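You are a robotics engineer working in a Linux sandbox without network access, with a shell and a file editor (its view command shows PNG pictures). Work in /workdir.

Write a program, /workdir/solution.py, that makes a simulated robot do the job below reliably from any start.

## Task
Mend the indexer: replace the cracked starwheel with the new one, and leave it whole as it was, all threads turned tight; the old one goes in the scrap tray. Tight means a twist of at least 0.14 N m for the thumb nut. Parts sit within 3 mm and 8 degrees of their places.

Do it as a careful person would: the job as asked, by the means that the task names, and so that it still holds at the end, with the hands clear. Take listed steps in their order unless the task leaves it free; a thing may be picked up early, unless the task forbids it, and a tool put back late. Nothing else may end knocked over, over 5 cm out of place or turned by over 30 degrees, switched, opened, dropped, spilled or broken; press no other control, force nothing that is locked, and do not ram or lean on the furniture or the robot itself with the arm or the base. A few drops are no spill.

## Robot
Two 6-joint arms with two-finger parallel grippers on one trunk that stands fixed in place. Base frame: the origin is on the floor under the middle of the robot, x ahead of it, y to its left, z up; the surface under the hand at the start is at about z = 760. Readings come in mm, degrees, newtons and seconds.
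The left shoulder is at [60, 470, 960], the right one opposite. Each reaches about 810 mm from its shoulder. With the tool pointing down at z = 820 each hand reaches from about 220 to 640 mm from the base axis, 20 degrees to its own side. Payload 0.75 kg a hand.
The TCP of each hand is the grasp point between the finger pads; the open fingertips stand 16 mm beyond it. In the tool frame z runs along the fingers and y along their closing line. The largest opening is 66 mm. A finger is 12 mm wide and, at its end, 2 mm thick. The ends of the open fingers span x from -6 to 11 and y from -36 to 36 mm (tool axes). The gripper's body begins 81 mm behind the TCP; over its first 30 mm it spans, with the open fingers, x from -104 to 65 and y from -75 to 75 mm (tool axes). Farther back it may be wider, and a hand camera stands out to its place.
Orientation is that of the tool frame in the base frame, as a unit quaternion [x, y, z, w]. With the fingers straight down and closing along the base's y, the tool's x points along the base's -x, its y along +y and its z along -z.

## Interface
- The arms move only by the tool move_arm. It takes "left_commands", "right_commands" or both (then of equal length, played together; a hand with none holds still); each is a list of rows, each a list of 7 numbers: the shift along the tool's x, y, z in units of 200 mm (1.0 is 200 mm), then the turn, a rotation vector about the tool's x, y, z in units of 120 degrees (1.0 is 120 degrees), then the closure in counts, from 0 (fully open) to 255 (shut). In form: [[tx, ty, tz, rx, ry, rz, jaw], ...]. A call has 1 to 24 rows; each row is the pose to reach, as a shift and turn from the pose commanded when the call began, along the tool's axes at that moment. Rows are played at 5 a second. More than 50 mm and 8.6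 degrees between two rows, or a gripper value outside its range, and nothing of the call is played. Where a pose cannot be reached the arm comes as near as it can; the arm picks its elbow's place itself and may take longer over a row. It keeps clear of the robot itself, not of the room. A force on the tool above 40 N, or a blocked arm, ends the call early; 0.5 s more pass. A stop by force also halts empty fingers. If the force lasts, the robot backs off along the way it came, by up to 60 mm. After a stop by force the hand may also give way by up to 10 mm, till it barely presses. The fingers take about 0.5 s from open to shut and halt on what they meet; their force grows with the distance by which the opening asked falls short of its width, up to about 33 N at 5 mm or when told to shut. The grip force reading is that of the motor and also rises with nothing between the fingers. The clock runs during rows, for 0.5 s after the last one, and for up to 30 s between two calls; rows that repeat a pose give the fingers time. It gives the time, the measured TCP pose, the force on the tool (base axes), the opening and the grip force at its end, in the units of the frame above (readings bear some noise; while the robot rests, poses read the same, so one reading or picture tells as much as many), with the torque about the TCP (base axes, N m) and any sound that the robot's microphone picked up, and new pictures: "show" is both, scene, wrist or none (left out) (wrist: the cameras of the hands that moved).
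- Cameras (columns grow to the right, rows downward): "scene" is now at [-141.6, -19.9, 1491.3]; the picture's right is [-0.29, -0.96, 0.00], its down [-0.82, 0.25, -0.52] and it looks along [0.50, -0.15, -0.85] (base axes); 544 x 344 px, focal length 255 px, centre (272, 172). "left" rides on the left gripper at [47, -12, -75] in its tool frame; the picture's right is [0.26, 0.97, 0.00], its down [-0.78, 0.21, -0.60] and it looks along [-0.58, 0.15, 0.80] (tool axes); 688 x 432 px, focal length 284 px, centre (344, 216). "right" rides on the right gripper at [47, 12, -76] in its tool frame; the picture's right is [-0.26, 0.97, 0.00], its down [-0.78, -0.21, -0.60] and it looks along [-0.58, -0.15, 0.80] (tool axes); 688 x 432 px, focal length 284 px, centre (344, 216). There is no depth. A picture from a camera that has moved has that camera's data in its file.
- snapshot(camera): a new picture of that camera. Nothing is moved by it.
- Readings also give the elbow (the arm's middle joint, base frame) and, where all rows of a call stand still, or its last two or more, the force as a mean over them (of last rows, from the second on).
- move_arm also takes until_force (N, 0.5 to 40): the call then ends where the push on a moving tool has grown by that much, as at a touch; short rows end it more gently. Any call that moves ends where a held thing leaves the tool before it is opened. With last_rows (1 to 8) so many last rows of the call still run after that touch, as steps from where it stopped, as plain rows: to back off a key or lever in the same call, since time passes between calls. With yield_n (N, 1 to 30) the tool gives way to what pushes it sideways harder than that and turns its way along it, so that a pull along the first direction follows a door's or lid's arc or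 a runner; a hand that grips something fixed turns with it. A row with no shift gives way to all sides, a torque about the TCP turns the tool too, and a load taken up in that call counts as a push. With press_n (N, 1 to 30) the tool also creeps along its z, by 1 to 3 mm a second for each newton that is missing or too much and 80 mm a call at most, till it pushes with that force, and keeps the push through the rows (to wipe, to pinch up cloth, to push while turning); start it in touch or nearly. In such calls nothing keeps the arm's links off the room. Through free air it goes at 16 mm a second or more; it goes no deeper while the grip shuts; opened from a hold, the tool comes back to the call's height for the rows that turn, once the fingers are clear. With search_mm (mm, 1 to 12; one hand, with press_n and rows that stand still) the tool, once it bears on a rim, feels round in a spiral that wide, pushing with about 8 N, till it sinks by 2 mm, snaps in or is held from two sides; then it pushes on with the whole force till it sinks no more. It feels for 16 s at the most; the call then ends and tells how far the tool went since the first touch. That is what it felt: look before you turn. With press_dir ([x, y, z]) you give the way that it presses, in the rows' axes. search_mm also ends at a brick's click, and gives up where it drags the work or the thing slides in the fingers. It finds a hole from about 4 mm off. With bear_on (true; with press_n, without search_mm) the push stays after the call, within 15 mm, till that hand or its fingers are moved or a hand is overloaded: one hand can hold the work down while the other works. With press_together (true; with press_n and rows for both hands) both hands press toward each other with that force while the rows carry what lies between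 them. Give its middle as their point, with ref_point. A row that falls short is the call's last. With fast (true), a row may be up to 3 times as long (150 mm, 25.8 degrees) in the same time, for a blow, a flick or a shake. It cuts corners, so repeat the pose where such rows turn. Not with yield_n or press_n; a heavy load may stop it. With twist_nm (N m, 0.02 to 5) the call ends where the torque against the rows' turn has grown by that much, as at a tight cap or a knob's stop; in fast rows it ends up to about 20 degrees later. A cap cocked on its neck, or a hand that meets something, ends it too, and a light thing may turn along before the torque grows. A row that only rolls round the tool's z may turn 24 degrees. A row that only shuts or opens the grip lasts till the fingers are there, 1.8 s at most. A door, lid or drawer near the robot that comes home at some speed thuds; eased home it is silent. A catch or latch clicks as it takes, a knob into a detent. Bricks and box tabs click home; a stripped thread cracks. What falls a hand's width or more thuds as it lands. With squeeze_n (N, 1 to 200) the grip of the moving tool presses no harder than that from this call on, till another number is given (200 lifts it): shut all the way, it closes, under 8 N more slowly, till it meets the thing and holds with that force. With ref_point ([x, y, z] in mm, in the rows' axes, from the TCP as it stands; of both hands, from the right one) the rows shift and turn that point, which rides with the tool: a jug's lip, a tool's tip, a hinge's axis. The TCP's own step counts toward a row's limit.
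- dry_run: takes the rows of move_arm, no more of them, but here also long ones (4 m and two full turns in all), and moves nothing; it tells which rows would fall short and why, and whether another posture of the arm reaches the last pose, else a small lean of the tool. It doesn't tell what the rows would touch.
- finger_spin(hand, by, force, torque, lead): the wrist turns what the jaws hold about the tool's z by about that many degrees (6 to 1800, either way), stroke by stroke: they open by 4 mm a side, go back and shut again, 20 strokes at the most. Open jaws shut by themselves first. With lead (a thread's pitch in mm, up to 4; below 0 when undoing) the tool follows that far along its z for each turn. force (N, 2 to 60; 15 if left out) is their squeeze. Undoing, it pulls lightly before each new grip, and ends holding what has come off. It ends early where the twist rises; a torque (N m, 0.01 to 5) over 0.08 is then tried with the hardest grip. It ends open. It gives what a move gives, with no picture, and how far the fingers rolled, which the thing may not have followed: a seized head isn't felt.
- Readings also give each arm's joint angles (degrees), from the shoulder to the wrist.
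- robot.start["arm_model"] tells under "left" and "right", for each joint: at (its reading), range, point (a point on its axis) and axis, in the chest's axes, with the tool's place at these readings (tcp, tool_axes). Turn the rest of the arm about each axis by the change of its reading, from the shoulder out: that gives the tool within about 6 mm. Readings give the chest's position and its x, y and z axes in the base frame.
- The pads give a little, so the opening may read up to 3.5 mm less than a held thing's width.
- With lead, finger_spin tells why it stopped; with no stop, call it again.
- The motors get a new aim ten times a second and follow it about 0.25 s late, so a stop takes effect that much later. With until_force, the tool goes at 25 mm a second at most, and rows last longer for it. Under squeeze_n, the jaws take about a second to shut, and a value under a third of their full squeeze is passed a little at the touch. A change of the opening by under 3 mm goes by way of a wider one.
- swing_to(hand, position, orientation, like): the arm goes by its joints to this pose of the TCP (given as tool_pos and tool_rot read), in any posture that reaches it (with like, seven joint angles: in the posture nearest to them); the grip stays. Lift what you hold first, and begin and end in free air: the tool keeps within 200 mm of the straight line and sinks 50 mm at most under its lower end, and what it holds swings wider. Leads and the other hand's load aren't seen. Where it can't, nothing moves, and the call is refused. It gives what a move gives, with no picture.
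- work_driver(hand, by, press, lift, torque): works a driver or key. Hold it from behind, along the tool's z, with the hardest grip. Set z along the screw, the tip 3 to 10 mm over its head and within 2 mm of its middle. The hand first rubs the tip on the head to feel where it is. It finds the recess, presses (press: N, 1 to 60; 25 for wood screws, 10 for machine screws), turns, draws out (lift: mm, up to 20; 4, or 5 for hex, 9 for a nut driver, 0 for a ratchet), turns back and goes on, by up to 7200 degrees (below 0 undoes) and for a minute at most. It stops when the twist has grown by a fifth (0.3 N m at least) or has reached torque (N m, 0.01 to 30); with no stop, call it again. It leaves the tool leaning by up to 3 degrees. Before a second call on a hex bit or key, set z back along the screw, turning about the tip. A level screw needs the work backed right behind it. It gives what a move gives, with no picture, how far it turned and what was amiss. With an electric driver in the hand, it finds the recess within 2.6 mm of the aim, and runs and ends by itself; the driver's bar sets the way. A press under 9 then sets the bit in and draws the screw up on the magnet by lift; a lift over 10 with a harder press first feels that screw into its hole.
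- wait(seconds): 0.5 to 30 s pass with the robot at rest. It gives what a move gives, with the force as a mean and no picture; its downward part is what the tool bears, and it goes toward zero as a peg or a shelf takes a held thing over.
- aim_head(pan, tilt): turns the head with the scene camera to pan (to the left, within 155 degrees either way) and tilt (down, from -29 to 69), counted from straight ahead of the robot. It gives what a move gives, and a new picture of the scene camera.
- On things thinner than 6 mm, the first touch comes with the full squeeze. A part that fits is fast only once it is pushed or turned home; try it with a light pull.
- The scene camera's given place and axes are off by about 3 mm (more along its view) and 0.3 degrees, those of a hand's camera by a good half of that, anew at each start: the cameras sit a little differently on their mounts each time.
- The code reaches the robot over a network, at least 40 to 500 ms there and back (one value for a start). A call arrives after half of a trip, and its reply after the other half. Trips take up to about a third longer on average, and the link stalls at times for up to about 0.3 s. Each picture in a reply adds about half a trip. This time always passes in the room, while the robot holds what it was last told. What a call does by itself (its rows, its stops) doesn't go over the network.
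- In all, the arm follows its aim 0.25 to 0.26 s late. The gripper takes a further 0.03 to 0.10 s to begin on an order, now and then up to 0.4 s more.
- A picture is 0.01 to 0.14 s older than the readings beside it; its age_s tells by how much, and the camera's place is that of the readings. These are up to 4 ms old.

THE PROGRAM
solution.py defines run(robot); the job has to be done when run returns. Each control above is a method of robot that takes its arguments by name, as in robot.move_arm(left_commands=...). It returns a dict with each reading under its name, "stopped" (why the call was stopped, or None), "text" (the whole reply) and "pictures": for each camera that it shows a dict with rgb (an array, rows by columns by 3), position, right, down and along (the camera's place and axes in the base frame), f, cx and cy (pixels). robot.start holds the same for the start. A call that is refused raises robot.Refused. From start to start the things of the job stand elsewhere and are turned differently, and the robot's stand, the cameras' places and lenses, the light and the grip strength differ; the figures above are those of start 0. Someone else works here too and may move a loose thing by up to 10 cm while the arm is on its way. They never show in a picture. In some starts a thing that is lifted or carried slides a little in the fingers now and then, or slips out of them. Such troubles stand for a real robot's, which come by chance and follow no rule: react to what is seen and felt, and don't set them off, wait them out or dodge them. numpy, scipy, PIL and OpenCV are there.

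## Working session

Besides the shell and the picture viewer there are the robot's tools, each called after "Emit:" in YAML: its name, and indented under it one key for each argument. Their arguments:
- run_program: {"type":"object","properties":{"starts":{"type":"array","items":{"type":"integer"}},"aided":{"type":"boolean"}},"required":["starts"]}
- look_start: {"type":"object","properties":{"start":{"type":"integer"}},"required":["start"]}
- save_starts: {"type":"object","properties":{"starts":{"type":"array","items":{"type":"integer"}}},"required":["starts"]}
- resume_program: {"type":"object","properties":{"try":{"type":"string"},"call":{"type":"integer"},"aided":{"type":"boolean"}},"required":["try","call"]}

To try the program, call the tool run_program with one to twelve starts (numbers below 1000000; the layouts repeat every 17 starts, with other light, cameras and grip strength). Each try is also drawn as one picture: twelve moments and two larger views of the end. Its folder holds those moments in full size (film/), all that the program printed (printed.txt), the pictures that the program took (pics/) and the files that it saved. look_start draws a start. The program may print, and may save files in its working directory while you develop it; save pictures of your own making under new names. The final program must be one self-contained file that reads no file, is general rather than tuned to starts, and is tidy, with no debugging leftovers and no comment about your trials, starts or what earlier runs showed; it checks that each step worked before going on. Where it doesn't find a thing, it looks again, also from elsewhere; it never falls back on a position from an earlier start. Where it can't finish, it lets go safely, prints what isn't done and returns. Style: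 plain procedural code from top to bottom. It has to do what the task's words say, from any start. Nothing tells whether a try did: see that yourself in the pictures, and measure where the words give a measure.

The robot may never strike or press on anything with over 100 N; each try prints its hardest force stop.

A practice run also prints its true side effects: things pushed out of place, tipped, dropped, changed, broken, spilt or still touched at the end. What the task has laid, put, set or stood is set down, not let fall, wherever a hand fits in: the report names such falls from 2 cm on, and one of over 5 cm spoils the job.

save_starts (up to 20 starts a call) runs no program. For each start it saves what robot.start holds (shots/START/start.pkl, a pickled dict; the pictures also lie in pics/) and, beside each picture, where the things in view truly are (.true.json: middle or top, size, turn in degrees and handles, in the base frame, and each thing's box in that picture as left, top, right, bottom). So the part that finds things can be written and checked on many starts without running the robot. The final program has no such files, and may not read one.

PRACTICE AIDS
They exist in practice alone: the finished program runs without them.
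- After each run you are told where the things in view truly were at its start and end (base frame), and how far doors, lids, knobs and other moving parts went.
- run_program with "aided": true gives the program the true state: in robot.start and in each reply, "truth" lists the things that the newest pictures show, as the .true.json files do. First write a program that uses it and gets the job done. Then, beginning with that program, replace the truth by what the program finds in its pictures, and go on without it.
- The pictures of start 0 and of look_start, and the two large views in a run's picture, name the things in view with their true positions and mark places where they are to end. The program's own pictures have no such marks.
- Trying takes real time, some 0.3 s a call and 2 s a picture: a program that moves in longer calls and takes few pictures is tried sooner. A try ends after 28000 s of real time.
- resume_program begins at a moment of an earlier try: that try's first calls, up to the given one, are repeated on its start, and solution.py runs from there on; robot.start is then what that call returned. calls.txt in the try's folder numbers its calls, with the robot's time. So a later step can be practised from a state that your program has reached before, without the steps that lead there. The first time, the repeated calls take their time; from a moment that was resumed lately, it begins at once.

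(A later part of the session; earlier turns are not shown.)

```bash
cd /workdir; sed -n 420,860p solution.py
```

```text
        axis /= norm(axis)
        axes.append((T[:3, :3] @ axis, apply(T, point)))
        R = Rotation.from_rotvec(axis * (angle - arm['model']['at'][joint]), degrees=True).as_matrix()
        T = T @ pose(point - R @ point, R)
    T = T @ pose(arm['model']['tcp'], Rotation.from_matrix(np.transpose(arm['model']['tool_axes'])).as_matrix()) @ FLIP
    return T, np.array([[*np.radians(np.cross(axis, T[:3, 3] - point)), *axis] for axis, point in axes]).T


def joint_step(jacobian, wanted, weights, costs):
    return np.linalg.lstsq(np.vstack([jacobian * np.c_[weights], np.diag(costs)]), np.r_[wanted * weights, np.zeros(6)],
                           rcond=None)[0]


def joint_angles(rig, hand):
    """The rounded joint readings, refined by the reading of the hand's pose."""
    angles = np.array(rig['now'][hand + '_joint angles'])[JOINTS]
    T, jacobian = forward(rig[hand], angles)
    return angles + joint_step(jacobian, difference(T, read_pose(rig, hand)), np.repeat([7, 17], 3), np.full(6, 25))


def solve(arm, goal, angles):
    for _ in range(40):
        T, jacobian = forward(arm, angles)
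        wanted = difference(T, goal)
        if np.abs(wanted).max() < .01:
            break
        step = joint_step(jacobian, wanted, np.ones(6), np.full(6, .01))
        angles = angles + step / max(1, np.abs(step).max() / 5)
        angles[2] = max(angles[2], 6)
    return angles


def play(rig, hand, aims, **options):
    """Sends the arm through these joint aims."""
    arm = rig[hand]
    for first in range(0, len(aims), 24):
        start = forward(arm, arm['aim'])[0] @ FLIP
        batch = aims[first:first + 24]
        rows = [[*(offset(start, forward(arm, aim)[0] @ FLIP) / ROW_UNITS).tolist(), arm['jaw']] for aim in batch]
        stopped = call(rig, 'move_arm', **{hand + '_commands': rows}, **options)['stopped']
        arm['aim'] = batch[-1]
        if stopped:
            arm['aim'] = joint_angles(rig, hand)
            return False
    return True


def blocked(rig, hand, goal):
    """Whether something holds the hand up, above its goal."""
    return hand_pose(rig, hand)[2, 3] > goal[2, 3] + 1.5 and rig['now'][hand + '_contact_force'][2] > 5.5


def move(rig, hand, goal, step=25, touching=False):
    """Moves in a straight line, leading each joint by its stiction. Gives what is still missing."""
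    H = hand_pose(rig, hand)
    if apart(H, goal) > 120:            # the arm sags as it reaches out, so long ways go in parts
        move(rig, hand, amend(H, difference(H, goal) * (1 - 80 / apart(H, goal))), step)
        if rig['now']['stopped']:
            return difference(hand_pose(rig, hand), goal)
    arm, angles = rig[hand], joint_angles(rig, hand)
    start, way = forward(arm, angles)[0], offset(read_pose(rig, hand), as_read(rig, hand, goal))
    lead = np.clip(arm['aim'] - angles, -STICTION, STICTION)
    count = int(max(norm(way[:3]) / step, norm(way[3:]) / 6.5)) + 1
    aims = []
    for k in range(1, count + 1):
        before, angles = angles, solve(arm, start @ nudge(way * k / count), angles)
        lead = lead + (STICTION * np.sign(angles - before) - lead) * np.minimum(np.abs(angles - before) / .08, 1)
        aims.append(angles + lead)
    if play(rig, hand, aims + aims[-1:]) and not touching and not blocked(rig, hand, goal):
        arm['aim'] = joint_angles(rig, hand) + lead
    return difference(hand_pose(rig, hand), goal)


def trim(rig, hand, goal):
    """Takes out a small error, mostly with the wrist, whose joints hardly stick."""
    arm, angles = rig[hand], joint_angles(rig, hand)
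    miss = difference(read_pose(rig, hand), as_read(rig, hand, goal))
    step = joint_step(forward(arm, angles)[1], miss, np.array([1, 1, .6, 1, 1, 1.5]), [4, 5, 1.5, 1.5, 1.5, .5])
    lead = np.clip(arm['aim'] - angles, -STICTION, STICTION)
    lead += (STICTION * np.sign(step) - lead) * np.minimum(np.abs(step) / .15, 1)
    if play(rig, hand, [angles + .8 * step + lead]):
        angles = joint_angles(rig, hand)
        arm['aim'] = angles + np.clip(arm['aim'] - angles, -STICTION, STICTION)
    return difference(hand_pose(rig, hand), goal)


def settle(rig, hand, goal, tolerance=1., step=25):
    """Moves through free air and corrects until the hand is within the tolerance, or nearly. False if it is not."""
    for attempt in range(11):
        miss = difference(hand_pose(rig, hand), goal)
        error = max(norm(miss[:2]), abs(miss[2]) - .6, norm(miss[3:]) - .3)
        if error < tolerance + .15 * attempt or attempt == 10 or attempt and blocked(rig, hand, goal):
            return error < tolerance + 2
        if error > 3:
            move(rig, hand, goal, step)
        else:
            trim(rig, hand, goal)


def set_jaws(rig, hand, width, **options):
    rig[hand]['jaw'] = round(255 * (1 - width / 66))
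    play(rig, hand, [rig[hand]['aim']] * 3, **options)


def roll(rig, hand, angle, rate=20, **options):
    """Turns the hand about its fingers, counter-clockwise from above."""
    count = int(np.ceil(abs(angle) / rate))
    rows = [[0, 0, 0, 0, 0, -angle * k / count / 120, rig[hand]['jaw']] for k in range(1, count + 1)]
    angles = joint_angles(rig, hand)
    call(rig, 'move_arm', **{hand + '_commands': rows}, **options)
    rig[hand]['aim'] = rig[hand]['aim'] + (joint_angles(rig, hand) - angles) * [0, 0, 0, 0, 0, 1]


def look(rig, hand):
    tool = hand_pose(rig, hand) @ FLIP
    view = make_view(call(rig, 'snapshot', camera=hand)['pictures'][hand], tool @ rig[hand]['mount'])
    mask_fingers(view, tool, opening(rig, hand))
    return view


def set_up(robot):
    start = robot.start
    rig = dict(robot=robot, now=start, on_post=['old wheel', 'collar', 'thumb nut'], places={}, fallen=set())
    chest = pose(start['chest position'], np.transpose(start['chest axes']))
    for hand in HANDS:
        model = start['arm_model'][hand]
        mount = camera_mount(start['pictures'][hand], read_pose(rig, hand) @ FLIP, opening(rig, hand))
        rig[hand] = dict(model=model, chest=chest, shoulder=chest @ shift(*model['point'][1]), mount=mount,
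                         error=np.zeros(6), jaw=0, holds=None)
        rig[hand]['aim'] = joint_angles(rig, hand)
    return rig


def distance(rig, hand, T):
    return apart(rig[hand]['shoulder'], T)


def nearest_hand(rig, T):
    return min(HANDS, key=lambda hand: distance(rig, hand, T))


def in_reach(rig, hand, T):
    """Whether this hand reaches a place with ease, or at least better than the other one."""
    return distance(rig, hand, T) < REACH - 8 or hand == nearest_hand(rig, T)


def drawn_in(rig, hand, H):
    """The pose, drawn in toward the shoulder as far as the arm needs."""
    out = apply(as_read(rig, hand, H), [0, 0, WRIST]) - rig[hand]['shoulder'][:3, 3]
    limit = np.sqrt((REACH + 6) ** 2 - out[2] ** 2)
    return shift(*out[:2] * min(0, limit / norm(out[:2]) - 1)) @ H


def fly(rig, hand, goal):
    """Moves the empty hand to a pose up high, clear of all that is on the table."""
    H = hand_pose(rig, hand)
    if H[2, 3] < TABLE_Z + 100 and apart(H, goal) > 15:
        move(rig, hand, drawn_in(rig, hand, shift(z=TABLE_Z + 112 - H[2, 3]) @ H), 15)
    move(rig, hand, drawn_in(rig, hand, goal))


def withdraw(rig, hand):
    x, y = rig[hand]['shoulder'][:2, 3]
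    rest = shift(x + 170, .72 * y, TABLE_Z + 220)
    if norm(offset(hand_pose(rig, hand), rest)) > 30:
        fly(rig, hand, rest)


# ---------------------------------------------------------------- finding things
# rig['site'] is the indexer's pose; rig['places'] holds where each loose thing was last seen or let go;
# rig['fallen'] names the small parts that have left the fingers and may lie any way up.

def on_table(T):
    return shift(*T[:2, 3], TABLE_Z) @ turn(yaw(T))


def facing(T, angle, period=0):
    """Of the poses in which a thing looks the same, the one turned nearest to this angle."""
    return T @ turn(period * round((angle - yaw(T)) / period) if period else angle - yaw(T))


def turns(name):
    """All the ways in which a thing may be turned, in small steps."""
    period = THINGS[name]['period']
    return np.arange(-period / 2, period / 2, 6) if period else [0]


def leeway(name):
    """How far a loose thing's pose may be from a guess. Only large things show their height and lean well."""
    radius = THINGS[name]['radius']
    return [10, 10, radius / 3.5, radius / 20, radius / 20, 5]


def overviews(rig):
    """Pictures of the table from the head, turned differently each time."""
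    for hand in HANDS:
        withdraw(rig, hand)
    for pan, down in ((0, 52), (-22, 56), (22, 56)):
        picture = call(rig, 'aim_head', pan=pan, tilt=down)['pictures']['scene']
        yield make_view(picture, camera_pose(picture))


def survey_indexer(rig):
    """Finds the indexer by its red driver. Gives the picture that showed it."""
    for view in overviews(rig):
        found = [match(view, assembly(rig['on_post']), [T @ turn(a) @ shift(y=56) for a in (-8, 0, 8)], 4,
                       [10, 10, 1, .3, .3, 5]) for T in blobs(view, 'red', 28, 38)[:5]]
        T, quality = max(found, key=lambda f: f[1], default=(None, 0))
        if quality > .72:
            rig['site'] = on_table(T)
            return view
    raise RuntimeError('the indexer is nowhere to be seen')


def plate_gap(rig, T):
    """How far a place is from the indexer's plate; below zero on it."""
    x, y = offset(rig['site'], T)[:2]
    return max(PLATE[0] - x, x - PLATE[1], PLATE[2] - y, y - PLATE[3])


def look_alikes(rig, name):
    """The radius and the pose of each other thing that has this one's colour."""
    places = {**rig['places'], **{other: rig['site'] @ shift(z=THINGS[other]['seat']) for other in rig['on_post']}}
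    return [(THINGS[other]['radius'], T) for other, T in places.items()
            if other != name and THINGS[other]['colour'] == THINGS[name]['colour']]


def may_be(rig, name, T):
    """Whether a loose thing can lie there: in reach, off the leaflet, and not where another thing is."""
    x, y = offset(rig['site'], T)[:2]
    if distance(rig, nearest_hand(rig, T), T) > REACH + 20 or x < -215 or x > -15 and y > 85:
        return False
    if name == 'scrap tray':
        return plate_gap(rig, T) > 30
    return all(apart(T, U) > 1.4 * min(radius, THINGS[name]['radius']) for radius, U in look_alikes(rig, name))


def candidates(rig, view, name):
    """Patches of a thing's colour and size that belong to no other thing, near where it was if that is known."""
    thing, last, eye = THINGS[name], rig['places'].get(name), view['camera'][:3, 3]
    found = []
    for T in blobs(view, thing['colour'], thing['radius'], thing['height'] / 2):
        ray = (T[:3, 3] - eye) / norm(T[:3, 3] - eye)
        alone = all(norm(np.cross(ray, U[:3, 3] - eye)) > radius + 3 for radius, U in look_alikes(rig, name))
        if alone and may_be(rig, name, T) and (last is None or apart(T, last) < 220):
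            found.append(T)
    return found


def survey(rig, name, views):
    """Finds a loose thing roughly, from the head."""
    for view in views:
        for T in candidates(rig, view, name)[:1]:
            guesses = [T @ turn(a) for a in turns(name)]
            T = match(view, THINGS[name]['model'], guesses, 4, [5, 5, 1, .3, .3, 5])[0]
            rig['places'][name] = on_table(T)
            return True
    return False


def held(rig, hand):
    arm = rig[hand]
    return [(THINGS[arm['holds']]['model'], hand_pose(rig, hand) @ arm['hold'])] if arm['holds'] else []


def calibrate(rig, hand, view, seen):
    """Corrects the hand's pose and its picture by where it saw the indexer."""
    fix = rig['site'] @ inv(seen)
    rig[hand]['error'] = difference(read_pose(rig, hand), fix @ hand_pose(rig, hand))
    view.update(camera=fix @ view['camera'], inverse=inv(fix @ view['camera']))


def sight_indexer(rig, hand):
    """Finds the indexer with this hand's camera, looking from several sides if need be."""
    model, spread = assembly(rig['on_post']), [20, 20, 20, 6, 6, 6]
    for x, y in ((-45, 0), (-90, -40), (-30, 20)):
        fly(rig, hand, rig['site'] @ shift(x, y, 150))
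        view = look(rig, hand)
        guesses = [shift(z=z) @ rig['site'] @ turn(a) for a in (-6, -2, 2, 6) for z in (-12, 0, 12)]
        T, quality = fit(view, model, match(view, model, guesses, 44, spread)[0], spread)
        if quality > .62:
            calibrate(rig, hand, view, T)
            return
    raise RuntimeError(f'the {hand} hand cannot make out the indexer')


def middle(name):
    """From the pose of the nut or the collar to the middle of its rim."""
    return shift(z=THINGS[name]['height'] - 5)


def askew(name, T):
    """Whether the nut or the collar lies on its rim or upside down."""
    return 'wheel' not in name and lean(T) > 20


def levels(rig, T):
    """The heights of the surfaces on which something may lie at this place: table, plate and wheel."""
    return (0, 18.6, 38.8) if plate_gap(rig, T) < 8 else (0,)


def face_on(view, name, T):
    """How squarely the camera sees a round part, from 0 (edge-on, where any straight edges pass for it) to 1."""
    ray = apply(inv(T @ middle(name)), view['camera'][:3, 3])
    return abs(ray[2]) / norm(ray)


def match_tipped(view, name, spots, slopes):
    """Matches the nut or the collar at one of these spots, tipped over any way by one of these angles."""
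    thing, guesses = THINGS[name], []
    for slope in slopes:
        sin, cos = np.abs(tilt(slope)[::2, 2])
        for heading in np.linspace(0, 360, int(3 + 15 * sin), endpoint=False):
            lying = shift(z=thing['radius'] * sin + 5 * cos) @ turn(heading) @ tilt(slope) @ inv(middle(name))
            guesses += [spot @ lying for spot in spots]
    guesses = [T for T in guesses if face_on(view, name, T) > .2] or guesses
    T = match(view, thing['model'], guesses, 12, [5, 5, 5, 5, 5, 5])[0]
    return match(view, thing['model'], [T @ turn(a) for a in turns(name)], 2, [3, 3, 3, 3, 3, 5])


def plainly_seen(view, name, T):
    """Whether most of a round part is in the picture, and not edge-on."""
    rim = apply(T @ middle(name), np.insert(arc(0, 0, THINGS[name]['radius']), 2, 0, axis=1))
    return face_on(view, name, T) > .12 and in_sight(view, project(view, rim)).mean() > .5


def sight_fallen(rig, hand, name, expected):
    """The pose of a nut or collar that has fallen and may lie any way up, in one picture, or None."""
    thing, view, found = THINGS[name], look(rig, hand), []
    patches = [T for T in blobs(view, thing['colour'], thing['radius'], 7) if may_be(rig, name, T)]
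    for patch in sorted(patches, key=lambda T: apart(T, expected))[:8]:
        ray = view['camera'][:3, 3] - patch[:3, 3]
        spots = [shift(*ray * z / ray[2]) @ patch for z in levels(rig, patch)]
        flat, flipped, tipped = (match_tipped(view, name, spots, slopes) for slopes in ([0], [180], range(30, 151, 20)))
        if name == 'thumb nut' and flipped[1] > flat[1] - .17:      # its boss may show only faintly
            flat = flipped[0], max(flat[1], flipped[1])
        found += [(T, quality) for T, quality in (flat, (tipped[0], tipped[1] - .05))
                  if quality > .7 and may_be(rig, name, T) and plainly_seen(view, name, T)]
        if any(quality > .82 for _, quality in found):
            break
    return max(found, key=lambda f: f[1], default=(None, 0))[0]


def sight(rig, hand, name, expected):
    """The pose of a loose thing in one picture of the hand's camera, or None."""
    thing, view = THINGS[name], look(rig, hand)
    for spot in [expected] + candidates(rig, view, name)[:3]:
        guesses = [spot @ shift(z=z) @ turn(a) for z in levels(rig, spot) for a in turns(name)]
        T, quality = match(view, thing['model'], guesses, 20 + int(thing['radius'] / 2), leeway(name), held(rig, hand))
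        if .3 < quality < .7 and 'wheel' in name:
            T, quality = match_leaning(view, thing['model'], T, quality, held(rig, hand))
        if quality > .66 and may_be(rig, name, T):
            rig['places'][name] = on_table(T)
            return T
    return None


def lookouts(rig, name):
    """Spots at which to look for a loose part, each with a turn of the hand, whose fingers hide some of the view.

    First comes the place where it was last seen, then each patch of its colour that the head sees."""
    last, patches = rig['places'][name], []
    for angle in (0, -55, 55):
        yield last, angle
    for view in overviews(rig):
        patches += [T for T in candidates(rig, view, name)[:3] if all(apart(T, U) > 25 for U in patches)]
    for T in patches:
        yield T, 0
        yield T, -55


def locate(rig, hand, name):
    """The pose of a loose part, or None if it is at none of its lookouts."""
    for spot, angle in lookouts(rig, name):
        fly(rig, hand, facing(spot, angle) @ shift(-10, 0, 125))
        T = (sight_fallen if name in rig['fallen'] else sight)(rig, hand, name, spot)
        if T is not None:
            rig['places'][name] = on_table(T)
            return T
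    return None


def track_held(rig, hand, view):
    """Measures how the held part sits in the fingers."""
    arm, H, thing = rig[hand], hand_pose(rig, hand), THINGS[rig[hand]['holds']]
    guesses = [H @ arm['hold'] @ turn(a) for a in [0, *turns(arm['holds'])]]
    T, quality = match(view, thing['model'], guesses, 4, [3, 1, 3, .15, .15, 4])
    if quality < .75:
        T, quality = match_leaning(view, thing['model'], T, quality)
    if quality > .45:
        arm['hold'] = facing(inv(H) @ T, 0, thing['period'])
    x, _, z = arm['hold'][:3, 3]
    arm['square'] = quality > .45 and abs(x) < 5 and z + thing['grip'] > -4.5 and lean(arm['hold']) < 3.5


def track(rig, hand):
    """Measures the hand's error anew, close to the indexer, and the part that it holds."""
    view, model, spread = look(rig, hand), assembly(rig['on_post']), [4, 4, 4, 1.5, 1.5, 1.5]
    if rig[hand]['holds']:
        track_held(rig, hand, view)
    T, quality = fit(view, model, rig['site'], spread, held(rig, hand))
    if quality < .6:
        U, better = match(view, model, [rig['site'] @ shift(z=z) for z in (-5, 0, 5)], 16, spread, held(rig, hand))
        T, quality = (U, better) if better > quality + .08 else (T, quality)
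    if quality > .5:
        calibrate(rig, hand, view, T)
    return view


def sight_on_post(rig, hand, name):
    """The pose of a part that sits on the post, above the others, or None."""
    thing, site = THINGS[name], rig['site']
    if norm(offset(site @ shift(z=100), hand_pose(rig, hand))[:3]) > 25:
        fly(rig, hand, site @ shift(-10, 0, 115))
    view = track(rig, hand)
    below = [(assembly([other for other in rig['on_post'] if other != name]), site)]
    heights = [thing['seat']] + [z for z in (38.8, 63.5, 70) if z > thing['seat'] + 3]
    guesses = [site @ shift(z=z) @ turn(a) for z in heights for a in turns(name)]
    T, quality = match(view, thing['model'], guesses, 0, [.5, .5, 3, .3, .3, 4], below)
    return facing(T, yaw(site), thing['period']) if quality > .5 else None


# ---------------------------------------------------------------- handling parts

def holding(rig, hand):
    arm = rig[hand]
    if arm['holds'] and abs(opening(rig, hand) - THINGS[arm['holds']]['width']) > 3:
        rig['fallen'] |= {arm['holds']} & {'thumb nut', 'collar'}
        arm['holds'] = None
    return arm['holds'] is not None


def part_pose(rig, hand):
    return hand_pose(rig, hand) @ rig[hand]['hold']


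def let_go(rig, hand):
    set_jaws(rig, hand, max(opening(rig, hand), 24) + 15)
    rig[hand]['holds'] = None
    move(rig, hand, drawn_in(rig, hand, shift(z=35) @ hand_pose(rig, hand)), 8)
```

```bash
cd /workdir; sed -n 860,1291p solution.py
```

```text
def turning_spot(rig, hand, name):
    """A place with room to tilt the hand to the left and to the right."""
    return facing(free_spot(rig, name, [hand], 30), -90 if hand == 'left' else 90)


def grip_pose(rig, hand, name, T):
    """The hand's pose for a part: along its axis if it is upright, else across its rim.

    An upside-down nut is first moved to the turning spot, and taken there at a slant."""
    if not askew(name, T):
        return T @ shift(z=THINGS[name]['grip'])
    centre, spot = shift(*(T @ middle(name))[:3, 3]), turning_spot(rig, hand, name)
    if lean(T) < 160:
        return facing(centre @ turn(yaw(T @ tilt(-90))), yaw(spot) / 4, 180) @ shift(3, 0, 11)
    if apart(T, spot) < 25:
        return facing(centre, yaw(spot)) @ tilt(30) @ shift(3, 0, 16)
    return centre @ turn(grip_turn(rig, name, centre)) @ shift(z=13)


def grasp(rig, hand, name, T):
    """Lowers the open fingers round a part and shuts them. Backs off unless they have it."""
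    if settle(rig, hand, grip_pose(rig, hand, name, T), 1, 5):
        set_jaws(rig, hand, 0)
        hold = inv(hand_pose(rig, hand)) @ T
        hold[1, 3] = 0
        rig[hand].update(holds=name, hold=hold)
    if not holding(rig, hand):
        let_go(rig, hand)
    return holding(rig, hand)


def gaps(rig, name, T):
    """How far a place is from the edge of each other thing that it does not lie on; below zero inside it."""
    plate = [plate_gap(rig, T)] if T[2, 3] < TABLE_Z + 12 else []
    return plate + [apart(T, rig['site']) - 40, apart(T, rig['site'] @ shift(y=-56)) - 28] + [
        np.abs(offset(U, T)[:2]).max() - 62.5 if other == 'scrap tray' else apart(T, U) - THINGS[other]['radius']
        for other, U in rig['places'].items() if other != name]


def grip_turn(rig, name, T):
    """The turn of the hand at which its fingers have room beside a part."""
    span = THINGS[name]['radius'] + 11

    def room(angle):
        return min(15, *(min(gaps(rig, name, shift(*T[:3, 3]) @ turn(angle) @ shift(y=y))) for y in (-span, span)))

    return -30 if 'wheel' in name else max(sorted(range(-100, 80, 10), key=abs), key=room)


def pick(rig, hand, name, T):
    """Closes in on a loose part, making sure that it is still there, and takes it."""
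    thing = THINGS[name]
    if not askew(name, T):
        T = facing(T, grip_turn(rig, name, T), thing['period'])
    set_jaws(rig, hand, thing['width'] + 18)
    for height, tolerance in ((50, 5), (17, 2)):
        settle(rig, hand, drawn_in(rig, hand, grip_pose(rig, hand, name, T) @ shift(z=height)), tolerance, 15)
        guesses = [shift(z=z) @ T @ turn(a) for z in (0, -5, 5) for a in turns(name)]
        T, quality = match(look(rig, hand), thing['model'], guesses, 14, leeway(name))
        if quality < .5:
            return False
    return grasp(rig, hand, name, T)


def carry(rig, hand, T, height):
    """Takes the held part to this height over T, no higher on the way than it has to be."""
    arm, start = rig[hand], part_pose(rig, hand)
    way = apply(inv(rig['site']), np.linspace(start[:3, 3], T[:3, 3], 40))
    by_post = (np.hypot(way[:, 0], way[:, 1] + 30) < THINGS[arm['holds']]['radius'] + 75).any()
    cruise = max(height, STUD_TOP + 14 if by_post else 42)
    lift = max(0, TABLE_Z + cruise - start[2, 3])
    for goal, step in ((shift(z=lift) @ start, 6), (T @ shift(z=cruise), 20), (T @ shift(z=height), 12)):
        if norm(offset(part_pose(rig, hand), goal)) > 5:
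            move(rig, hand, goal @ inv(arm['hold']), step)
        rig['places'][arm['holds']] = on_table(part_pose(rig, hand))
        if not holding(rig, hand):
            return False
    return True


def set_down(rig, hand, T):
    """Lowers the held part onto T until the surface bears it, and lets go."""
    name = rig[hand]['holds']
    if not carry(rig, hand, T, 14):
        return False
    for depth in range(0, 30, 4):
        goal = T @ shift(z=-depth) @ inv(rig[hand]['hold'])
        move(rig, hand, goal, 3, touching=True)
        if blocked(rig, hand, goal) or not holding(rig, hand):
            break
    rig['places'][name] = on_table(part_pose(rig, hand))
    let_go(rig, hand)
    return True


def tip_upright(rig, hand):
    """Sets down a part that is held askew with the hand tilted, so that it tips toward upright."""
    arm, name = rig[hand], rig[hand]['holds']
    slope = np.degrees(np.arctan2(*arm['hold'][:3:2, 2]))
    centre, spot = shift(*(arm['hold'] @ middle(name))[:3, 3]), turning_spot(rig, hand, name)
    arm['hold'] = centre @ shift(z=-THINGS[name]['radius'])
    if carry(rig, hand, spot, 42):
        if abs(slope) < 160:
            arm['hold'] = centre @ tilt(np.clip(slope, -33, 48)) @ shift(z=-THINGS[name]['radius'])
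        set_down(rig, hand, spot)


def free_spot(rig, name, hands, room=0):
    """A clear place in front of the indexer that these hands reach; for one hand, well to its side."""
    radius = THINGS[name]['radius'] + room
    wish = np.mean([rig[hand]['shoulder'][1, 3] for hand in hands]) / 4

    def cost(T):
        too_far = max(distance(rig, hand, T) for hand in hands) - REACH + 15
        too_near = radius + 28 - min(gaps(rig, name, T) + gaps(rig, name, T @ shift(x=-12)))
        return 50 * max(0, too_far) + 20 * max(0, too_near) + abs(T[1, 3] - wish) + .2 * apart(rig['site'], T)

    spots = [rig['site'] @ shift(x, y) for x in np.arange(radius - 180, -85 - radius, 5) for y in range(-250, 251, 5)]
    return min(spots, key=cost)


# ---------------------------------------------------------------- work at the post

NUT_LOOSE = 70          # the nut's height where it leaves its thread, whose pitch is 1 mm
STROKE = (-100, 20)     # the hand's turn at the two ends of a stroke
PUSH = (0, 1.3, .3)     # how far the arm's first three joints aim ahead for a light push down
TIGHT = .2              # N m beyond the wrist's friction


def level(rig, hand):
    """The height of the held part's underside over the table."""
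    return part_pose(rig, hand)[2, 3] - TABLE_Z


def hand_turn(rig, hand):
    return offset(rig['site'], hand_pose(rig, hand))[5]


def off_axis(rig, hand):
    return rig['site'][:2, 3] - part_pose(rig, hand)[:2, 3]


def along_post(rig, hand, height, step=2.5):
    """Moves the held part up or down the post, toward this height."""
    way = shift(*off_axis(rig, hand), height - level(rig, hand))
    move(rig, hand, way @ hand_pose(rig, hand), step, touching=True)


def wiggle(rig, hand, radius, swing):
    """Feels round the post's axis in a spiral with the wrist, while shoulder and elbow push down."""
    angles, centre = joint_angles(rig, hand), off_axis(rig, hand)
    sway = inv(forward(rig[hand], angles)[1][:2, 3:5])
    aims = []
    for k in range(1, 25):
        size, a = min(1, k / 14, (24 - k) / 2), k * np.pi / 4
        aims.append(angles + np.r_[PUSH, sway @ (centre + size * radius * np.array([np.cos(a), np.sin(a)])),
                                   size * swing * np.sin(k * np.pi / 6)])
    play(rig, hand, aims)


def past(rig, hand, ledge):
    """Whether the held part is round the post and below this ledge."""
    return level(rig, hand) < ledge - 3 and norm(off_axis(rig, hand)) < 4


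def pass_ledge(rig, hand, ledge, radius, swing):
    """Lowers the held part past an edge on which it may catch, pushing and wiggling by turns."""
    for attempt in range(4):
        if attempt % 2:
            wiggle(rig, hand, radius, swing)
        else:
            along_post(rig, hand, ledge - 5.5)
        if not holding(rig, hand) or past(rig, hand, ledge):
            return holding(rig, hand)
    return False


def lift_clear(rig, hand):
    """Draws the held part up until it is clear of the post."""
    for _ in range(10):
        if not holding(rig, hand) or level(rig, hand) > STUD_TOP + 6:
            break
        along_post(rig, hand, min(level(rig, hand) + 18, STUD_TOP + 14), 5)
    else:
        name = rig[hand]['holds']
        let_go(rig, hand)
        raise RuntimeError(f'the {name} is stuck on the post')
    if holding(rig, hand):
        track(rig, hand)
    return holding(rig, hand)


def grasp_on_post(rig, hand, name, height, angle):
    """Takes hold of a part that sits on the post at this height."""
    thing = THINGS[name]
    set_jaws(rig, hand, thing['width'] + 15)
    settle(rig, hand, rig['site'] @ shift(z=height + thing['grip'] + 14) @ turn(angle), 2, 10)
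    track(rig, hand)
    return grasp(rig, hand, name, rig['site'] @ shift(z=height) @ turn(angle))


def grip_anew(rig, hand, height, angle):
    """Opens round the nut, turns back to this angle and shuts again."""
    set_jaws(rig, hand, THINGS['thumb nut']['width'] + 15)
    rig[hand]['holds'] = None
    roll(rig, hand, angle - hand_turn(rig, hand))
    if grasp(rig, hand, 'thumb nut', rig['site'] @ shift(z=height) @ turn(angle)):
        return True
    return any(grasp_on_post(rig, hand, 'thumb nut', height, angle) for _ in range(2))


def comes_off(rig, hand):
    """Tries the nut with a light pull."""
    start = level(rig, hand)
    for rise in (8, 14):
        along_post(rig, hand, start + rise, 4)
        if level(rig, hand) < start + rise - 5:
            along_post(rig, hand, start)
            return False
    return True


def unscrew(rig, hand, height):
    """Turns the held nut, stroke by stroke, until it comes off."""
    for stroke in range(36):
        roll(rig, hand, STROKE[1] - STROKE[0], 20 if stroke else 8)
        height = min(height + 1 / 3, NUT_LOOSE)
        if height > NUT_LOOSE - .5 and comes_off(rig, hand):
            return True
        if not grip_anew(rig, hand, height, STROKE[0]):
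            break
    let_go(rig, hand)
    return False


def take_from_post(rig, hand, name, T):
    """Takes the topmost part off the post."""
    _, _, height, _, _, angle = offset(rig['site'], T)
    if name in rig['on_post']:
        height = THINGS[name]['seat'] if abs(height - THINGS[name]['seat']) < 2.5 else height
    if not grasp_on_post(rig, hand, name, height, STROKE[0] if name == 'thumb nut' else angle):
        return False
    if name == 'thumb nut' and not unscrew(rig, hand, height):
        return False
    rig['on_post'] = [other for other in rig['on_post'] if other != name]
    rig['places'][name] = rig['site']
    return lift_clear(rig, hand)


def slide_on(rig, hand):
    """Puts the held part over the post and lowers it as far as it goes."""
    arm, name = rig[hand], rig[hand]['holds']
    if not carry(rig, hand, rig['site'], STUD_TOP + 12):
        return False
    for attempt in range(4):
        if attempt:
            settle(rig, hand, rig['site'] @ shift(z=STUD_TOP + 6) @ inv(arm['hold']), .8, 6)
        if not holding(rig, hand):
            return False
        track(rig, hand)
        if not arm['square']:
            set_down(rig, hand, free_spot(rig, name, [hand]))
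            return False
        if attempt and apart(rig['site'], part_pose(rig, hand)) < 1.2:
            break
    for ledge, radius, swing in ((STUD_TOP, 3.5, 0), (63.5, 3.5, 0), (38.8, 1.5, 5)):
        if ledge > THINGS[name]['seat'] and not pass_ledge(rig, hand, ledge, radius, swing):
            lift_clear(rig, hand)
            return False
    along_post(rig, hand, (NUT_LOOSE if name == 'thumb nut' else THINGS[name]['seat']) - 4)
    if name == 'thumb nut' and holding(rig, hand):
        roll(rig, hand, STROKE[0] - hand_turn(rig, hand), 10)
    if holding(rig, hand) and past(rig, hand, STUD_TOP):
        return True
    lift_clear(rig, hand)
    return False


def twist(rig, hand):
    return rig['now'][hand + '_wrist_torque'][2]


def tighten(rig, hand, friction):
    """Turns on, a degree at a time, until the nut has borne the twist that counts as tight."""
    for _ in range(10):
        roll(rig, hand, -1)
        if twist(rig, hand) - friction > TIGHT:
            return True
    return False


def screw_down(rig, hand):
    """Turns the held nut onto its thread and on, stroke by stroke, until it is tight."""
    seat, height = THINGS['thumb nut']['seat'], NUT_LOOSE
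    friction = [twist(rig, hand)]
    for stroke in range(36):
        height = max(height - 1 / 3, seat)
        if not grip_anew(rig, hand, height, STROKE[1]):
            return False
        if stroke < 2:
            along_post(rig, hand, level(rig, hand) - 3)
        roll(rig, hand, STROKE[0] - STROKE[1], 20 if height > seat + 1.2 else 5, twist_nm=TIGHT)
        if not rig['now']['stopped'] and twist(rig, hand) < np.median(friction) + TIGHT / 2:
            friction.append(twist(rig, hand))
        elif tighten(rig, hand, np.median(friction)):
            return True
    return False


# ---------------------------------------------------------------- the job

def take(rig, hand, name):
    """One attempt to get a part into this hand, from the post or from where it lies."""
    withdraw(rig, HANDS[hand == 'left'])
    if opening(rig, hand) < 30:
        set_jaws(rig, hand, 60)
    if not rig[hand]['error'].any():
        sight_indexer(rig, hand)
    if name in rig['on_post'] or apart(rig['places'][name], rig['site']) < 25:
        T = sight_on_post(rig, hand, name)
        if T is not None:
            return take_from_post(rig, hand, name, T)
        if name in rig['on_post']:
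            sight_indexer(rig, hand)
            return False
    T = locate(rig, hand, name)
    if T is not None and in_reach(rig, hand, T) and pick(rig, hand, name, T) and askew(name, rig[hand]['hold']):
        tip_upright(rig, hand)
    return holding(rig, hand)


def fetch(rig, hand, name):
    """Gets a part into this hand. Where it is out of reach, the other hand passes it on by way of the table."""
    for _ in range(12):
        if holding(rig, hand):
            return
        place = rig['site'] if name in rig['on_post'] else rig['places'][name]
        taker = next((h for h in HANDS if holding(rig, h)), None)
        if taker is None:
            taker = hand if in_reach(rig, hand, place) else nearest_hand(rig, place)
            take(rig, taker, name)
        if taker != hand and holding(rig, taker):
            set_down(rig, taker, free_spot(rig, name, HANDS))
    if not holding(rig, hand):
        raise RuntimeError(f'the {name} could not be picked up')


def put_aside(rig, name):
    hand = nearest_hand(rig, rig['site'])
    fetch(rig, hand, name)
    if not set_down(rig, hand, free_spot(rig, name, [hand])):
        return False
    return sight(rig, hand, name, rig['places'][name]) is not None


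def scrap(rig, name):
    hand = nearest_hand(rig, rig['places']['scrap tray'])
    fetch(rig, hand, name)
    for height in (60, 100):
        if not carry(rig, hand, facing(shift(-5, -95) @ rig['places']['scrap tray'], 0), height):
            return False
        tray = sight(rig, hand, 'scrap tray', rig['places']['scrap tray'])
        if tray is not None:
            break
    else:
        survey(rig, 'scrap tray', overviews(rig))
        return False
    if not set_down(rig, hand, facing(on_table(tray), 0, 90) @ shift(z=TRAY_FLOOR)):
        return False
    T = locate(rig, hand, name)
    return T is not None and apart(tray, T) < 25 and lean(T) < 6


def fit_on(rig, name):
    hand = nearest_hand(rig, rig['site'])
    fetch(rig, hand, name)
    if not slide_on(rig, hand):
        return False
    fast = name != 'thumb nut' or screw_down(rig, hand)
    let_go(rig, hand)
    T = sight_on_post(rig, hand, name)
    if not fast or T is None:
        return False
    miss = offset(rig['site'] @ shift(z=THINGS[name]['seat']), T)
    if norm(miss[:2]) > 2.5 or miss[2] > 2 or name == 'new wheel' and abs(miss[5]) > 6:
        return False
    rig['on_post'].append(name)
    del rig['places'][name]
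    return True


STEPS = [(put_aside, 'thumb nut', 'taking off the thumb nut'),
         (put_aside, 'collar', 'taking off the collar'),
         (scrap, 'old wheel', 'putting the cracked starwheel in the scrap tray'),
         (fit_on, 'new wheel', 'fitting the new starwheel'),
         (fit_on, 'collar', 'fitting the collar'),
         (fit_on, 'thumb nut', 'screwing the thumb nut tight')]


def survey_all(rig):
    view = survey_indexer(rig)
    for name in ('scrap tray', 'new wheel'):
        if not survey(rig, name, [view]) and not survey(rig, name, overviews(rig)):
            raise RuntimeError(f'the {name} is nowhere to be seen')


def clear_hands(rig):
    """Sets down whatever is still held and takes both hands away."""
    for hand in HANDS:
        if holding(rig, hand):
            set_down(rig, hand, free_spot(rig, rig[hand]['holds'], [hand]))
        withdraw(rig, hand)


def run(robot):
    rig, left = set_up(robot), list(STEPS)
    try:
        survey_all(rig)
        for step, name, words in STEPS:
            if not any(step(rig, name) for _ in range(5)):
                raise RuntimeError(f'{words} keeps failing')
            left.pop(0)
    except (RuntimeError, robot.Refused) as trouble:
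        print(f'Stopped: {trouble}. Not done: {", ".join(words for _, _, words in left)}.')
    try:
        clear_hands(rig)
    except robot.Refused as trouble:
        print(f'The hands could not be taken clear: {trouble}')
    if not left:
        print('The indexer is mended and the cracked starwheel is in the scrap tray.')
```

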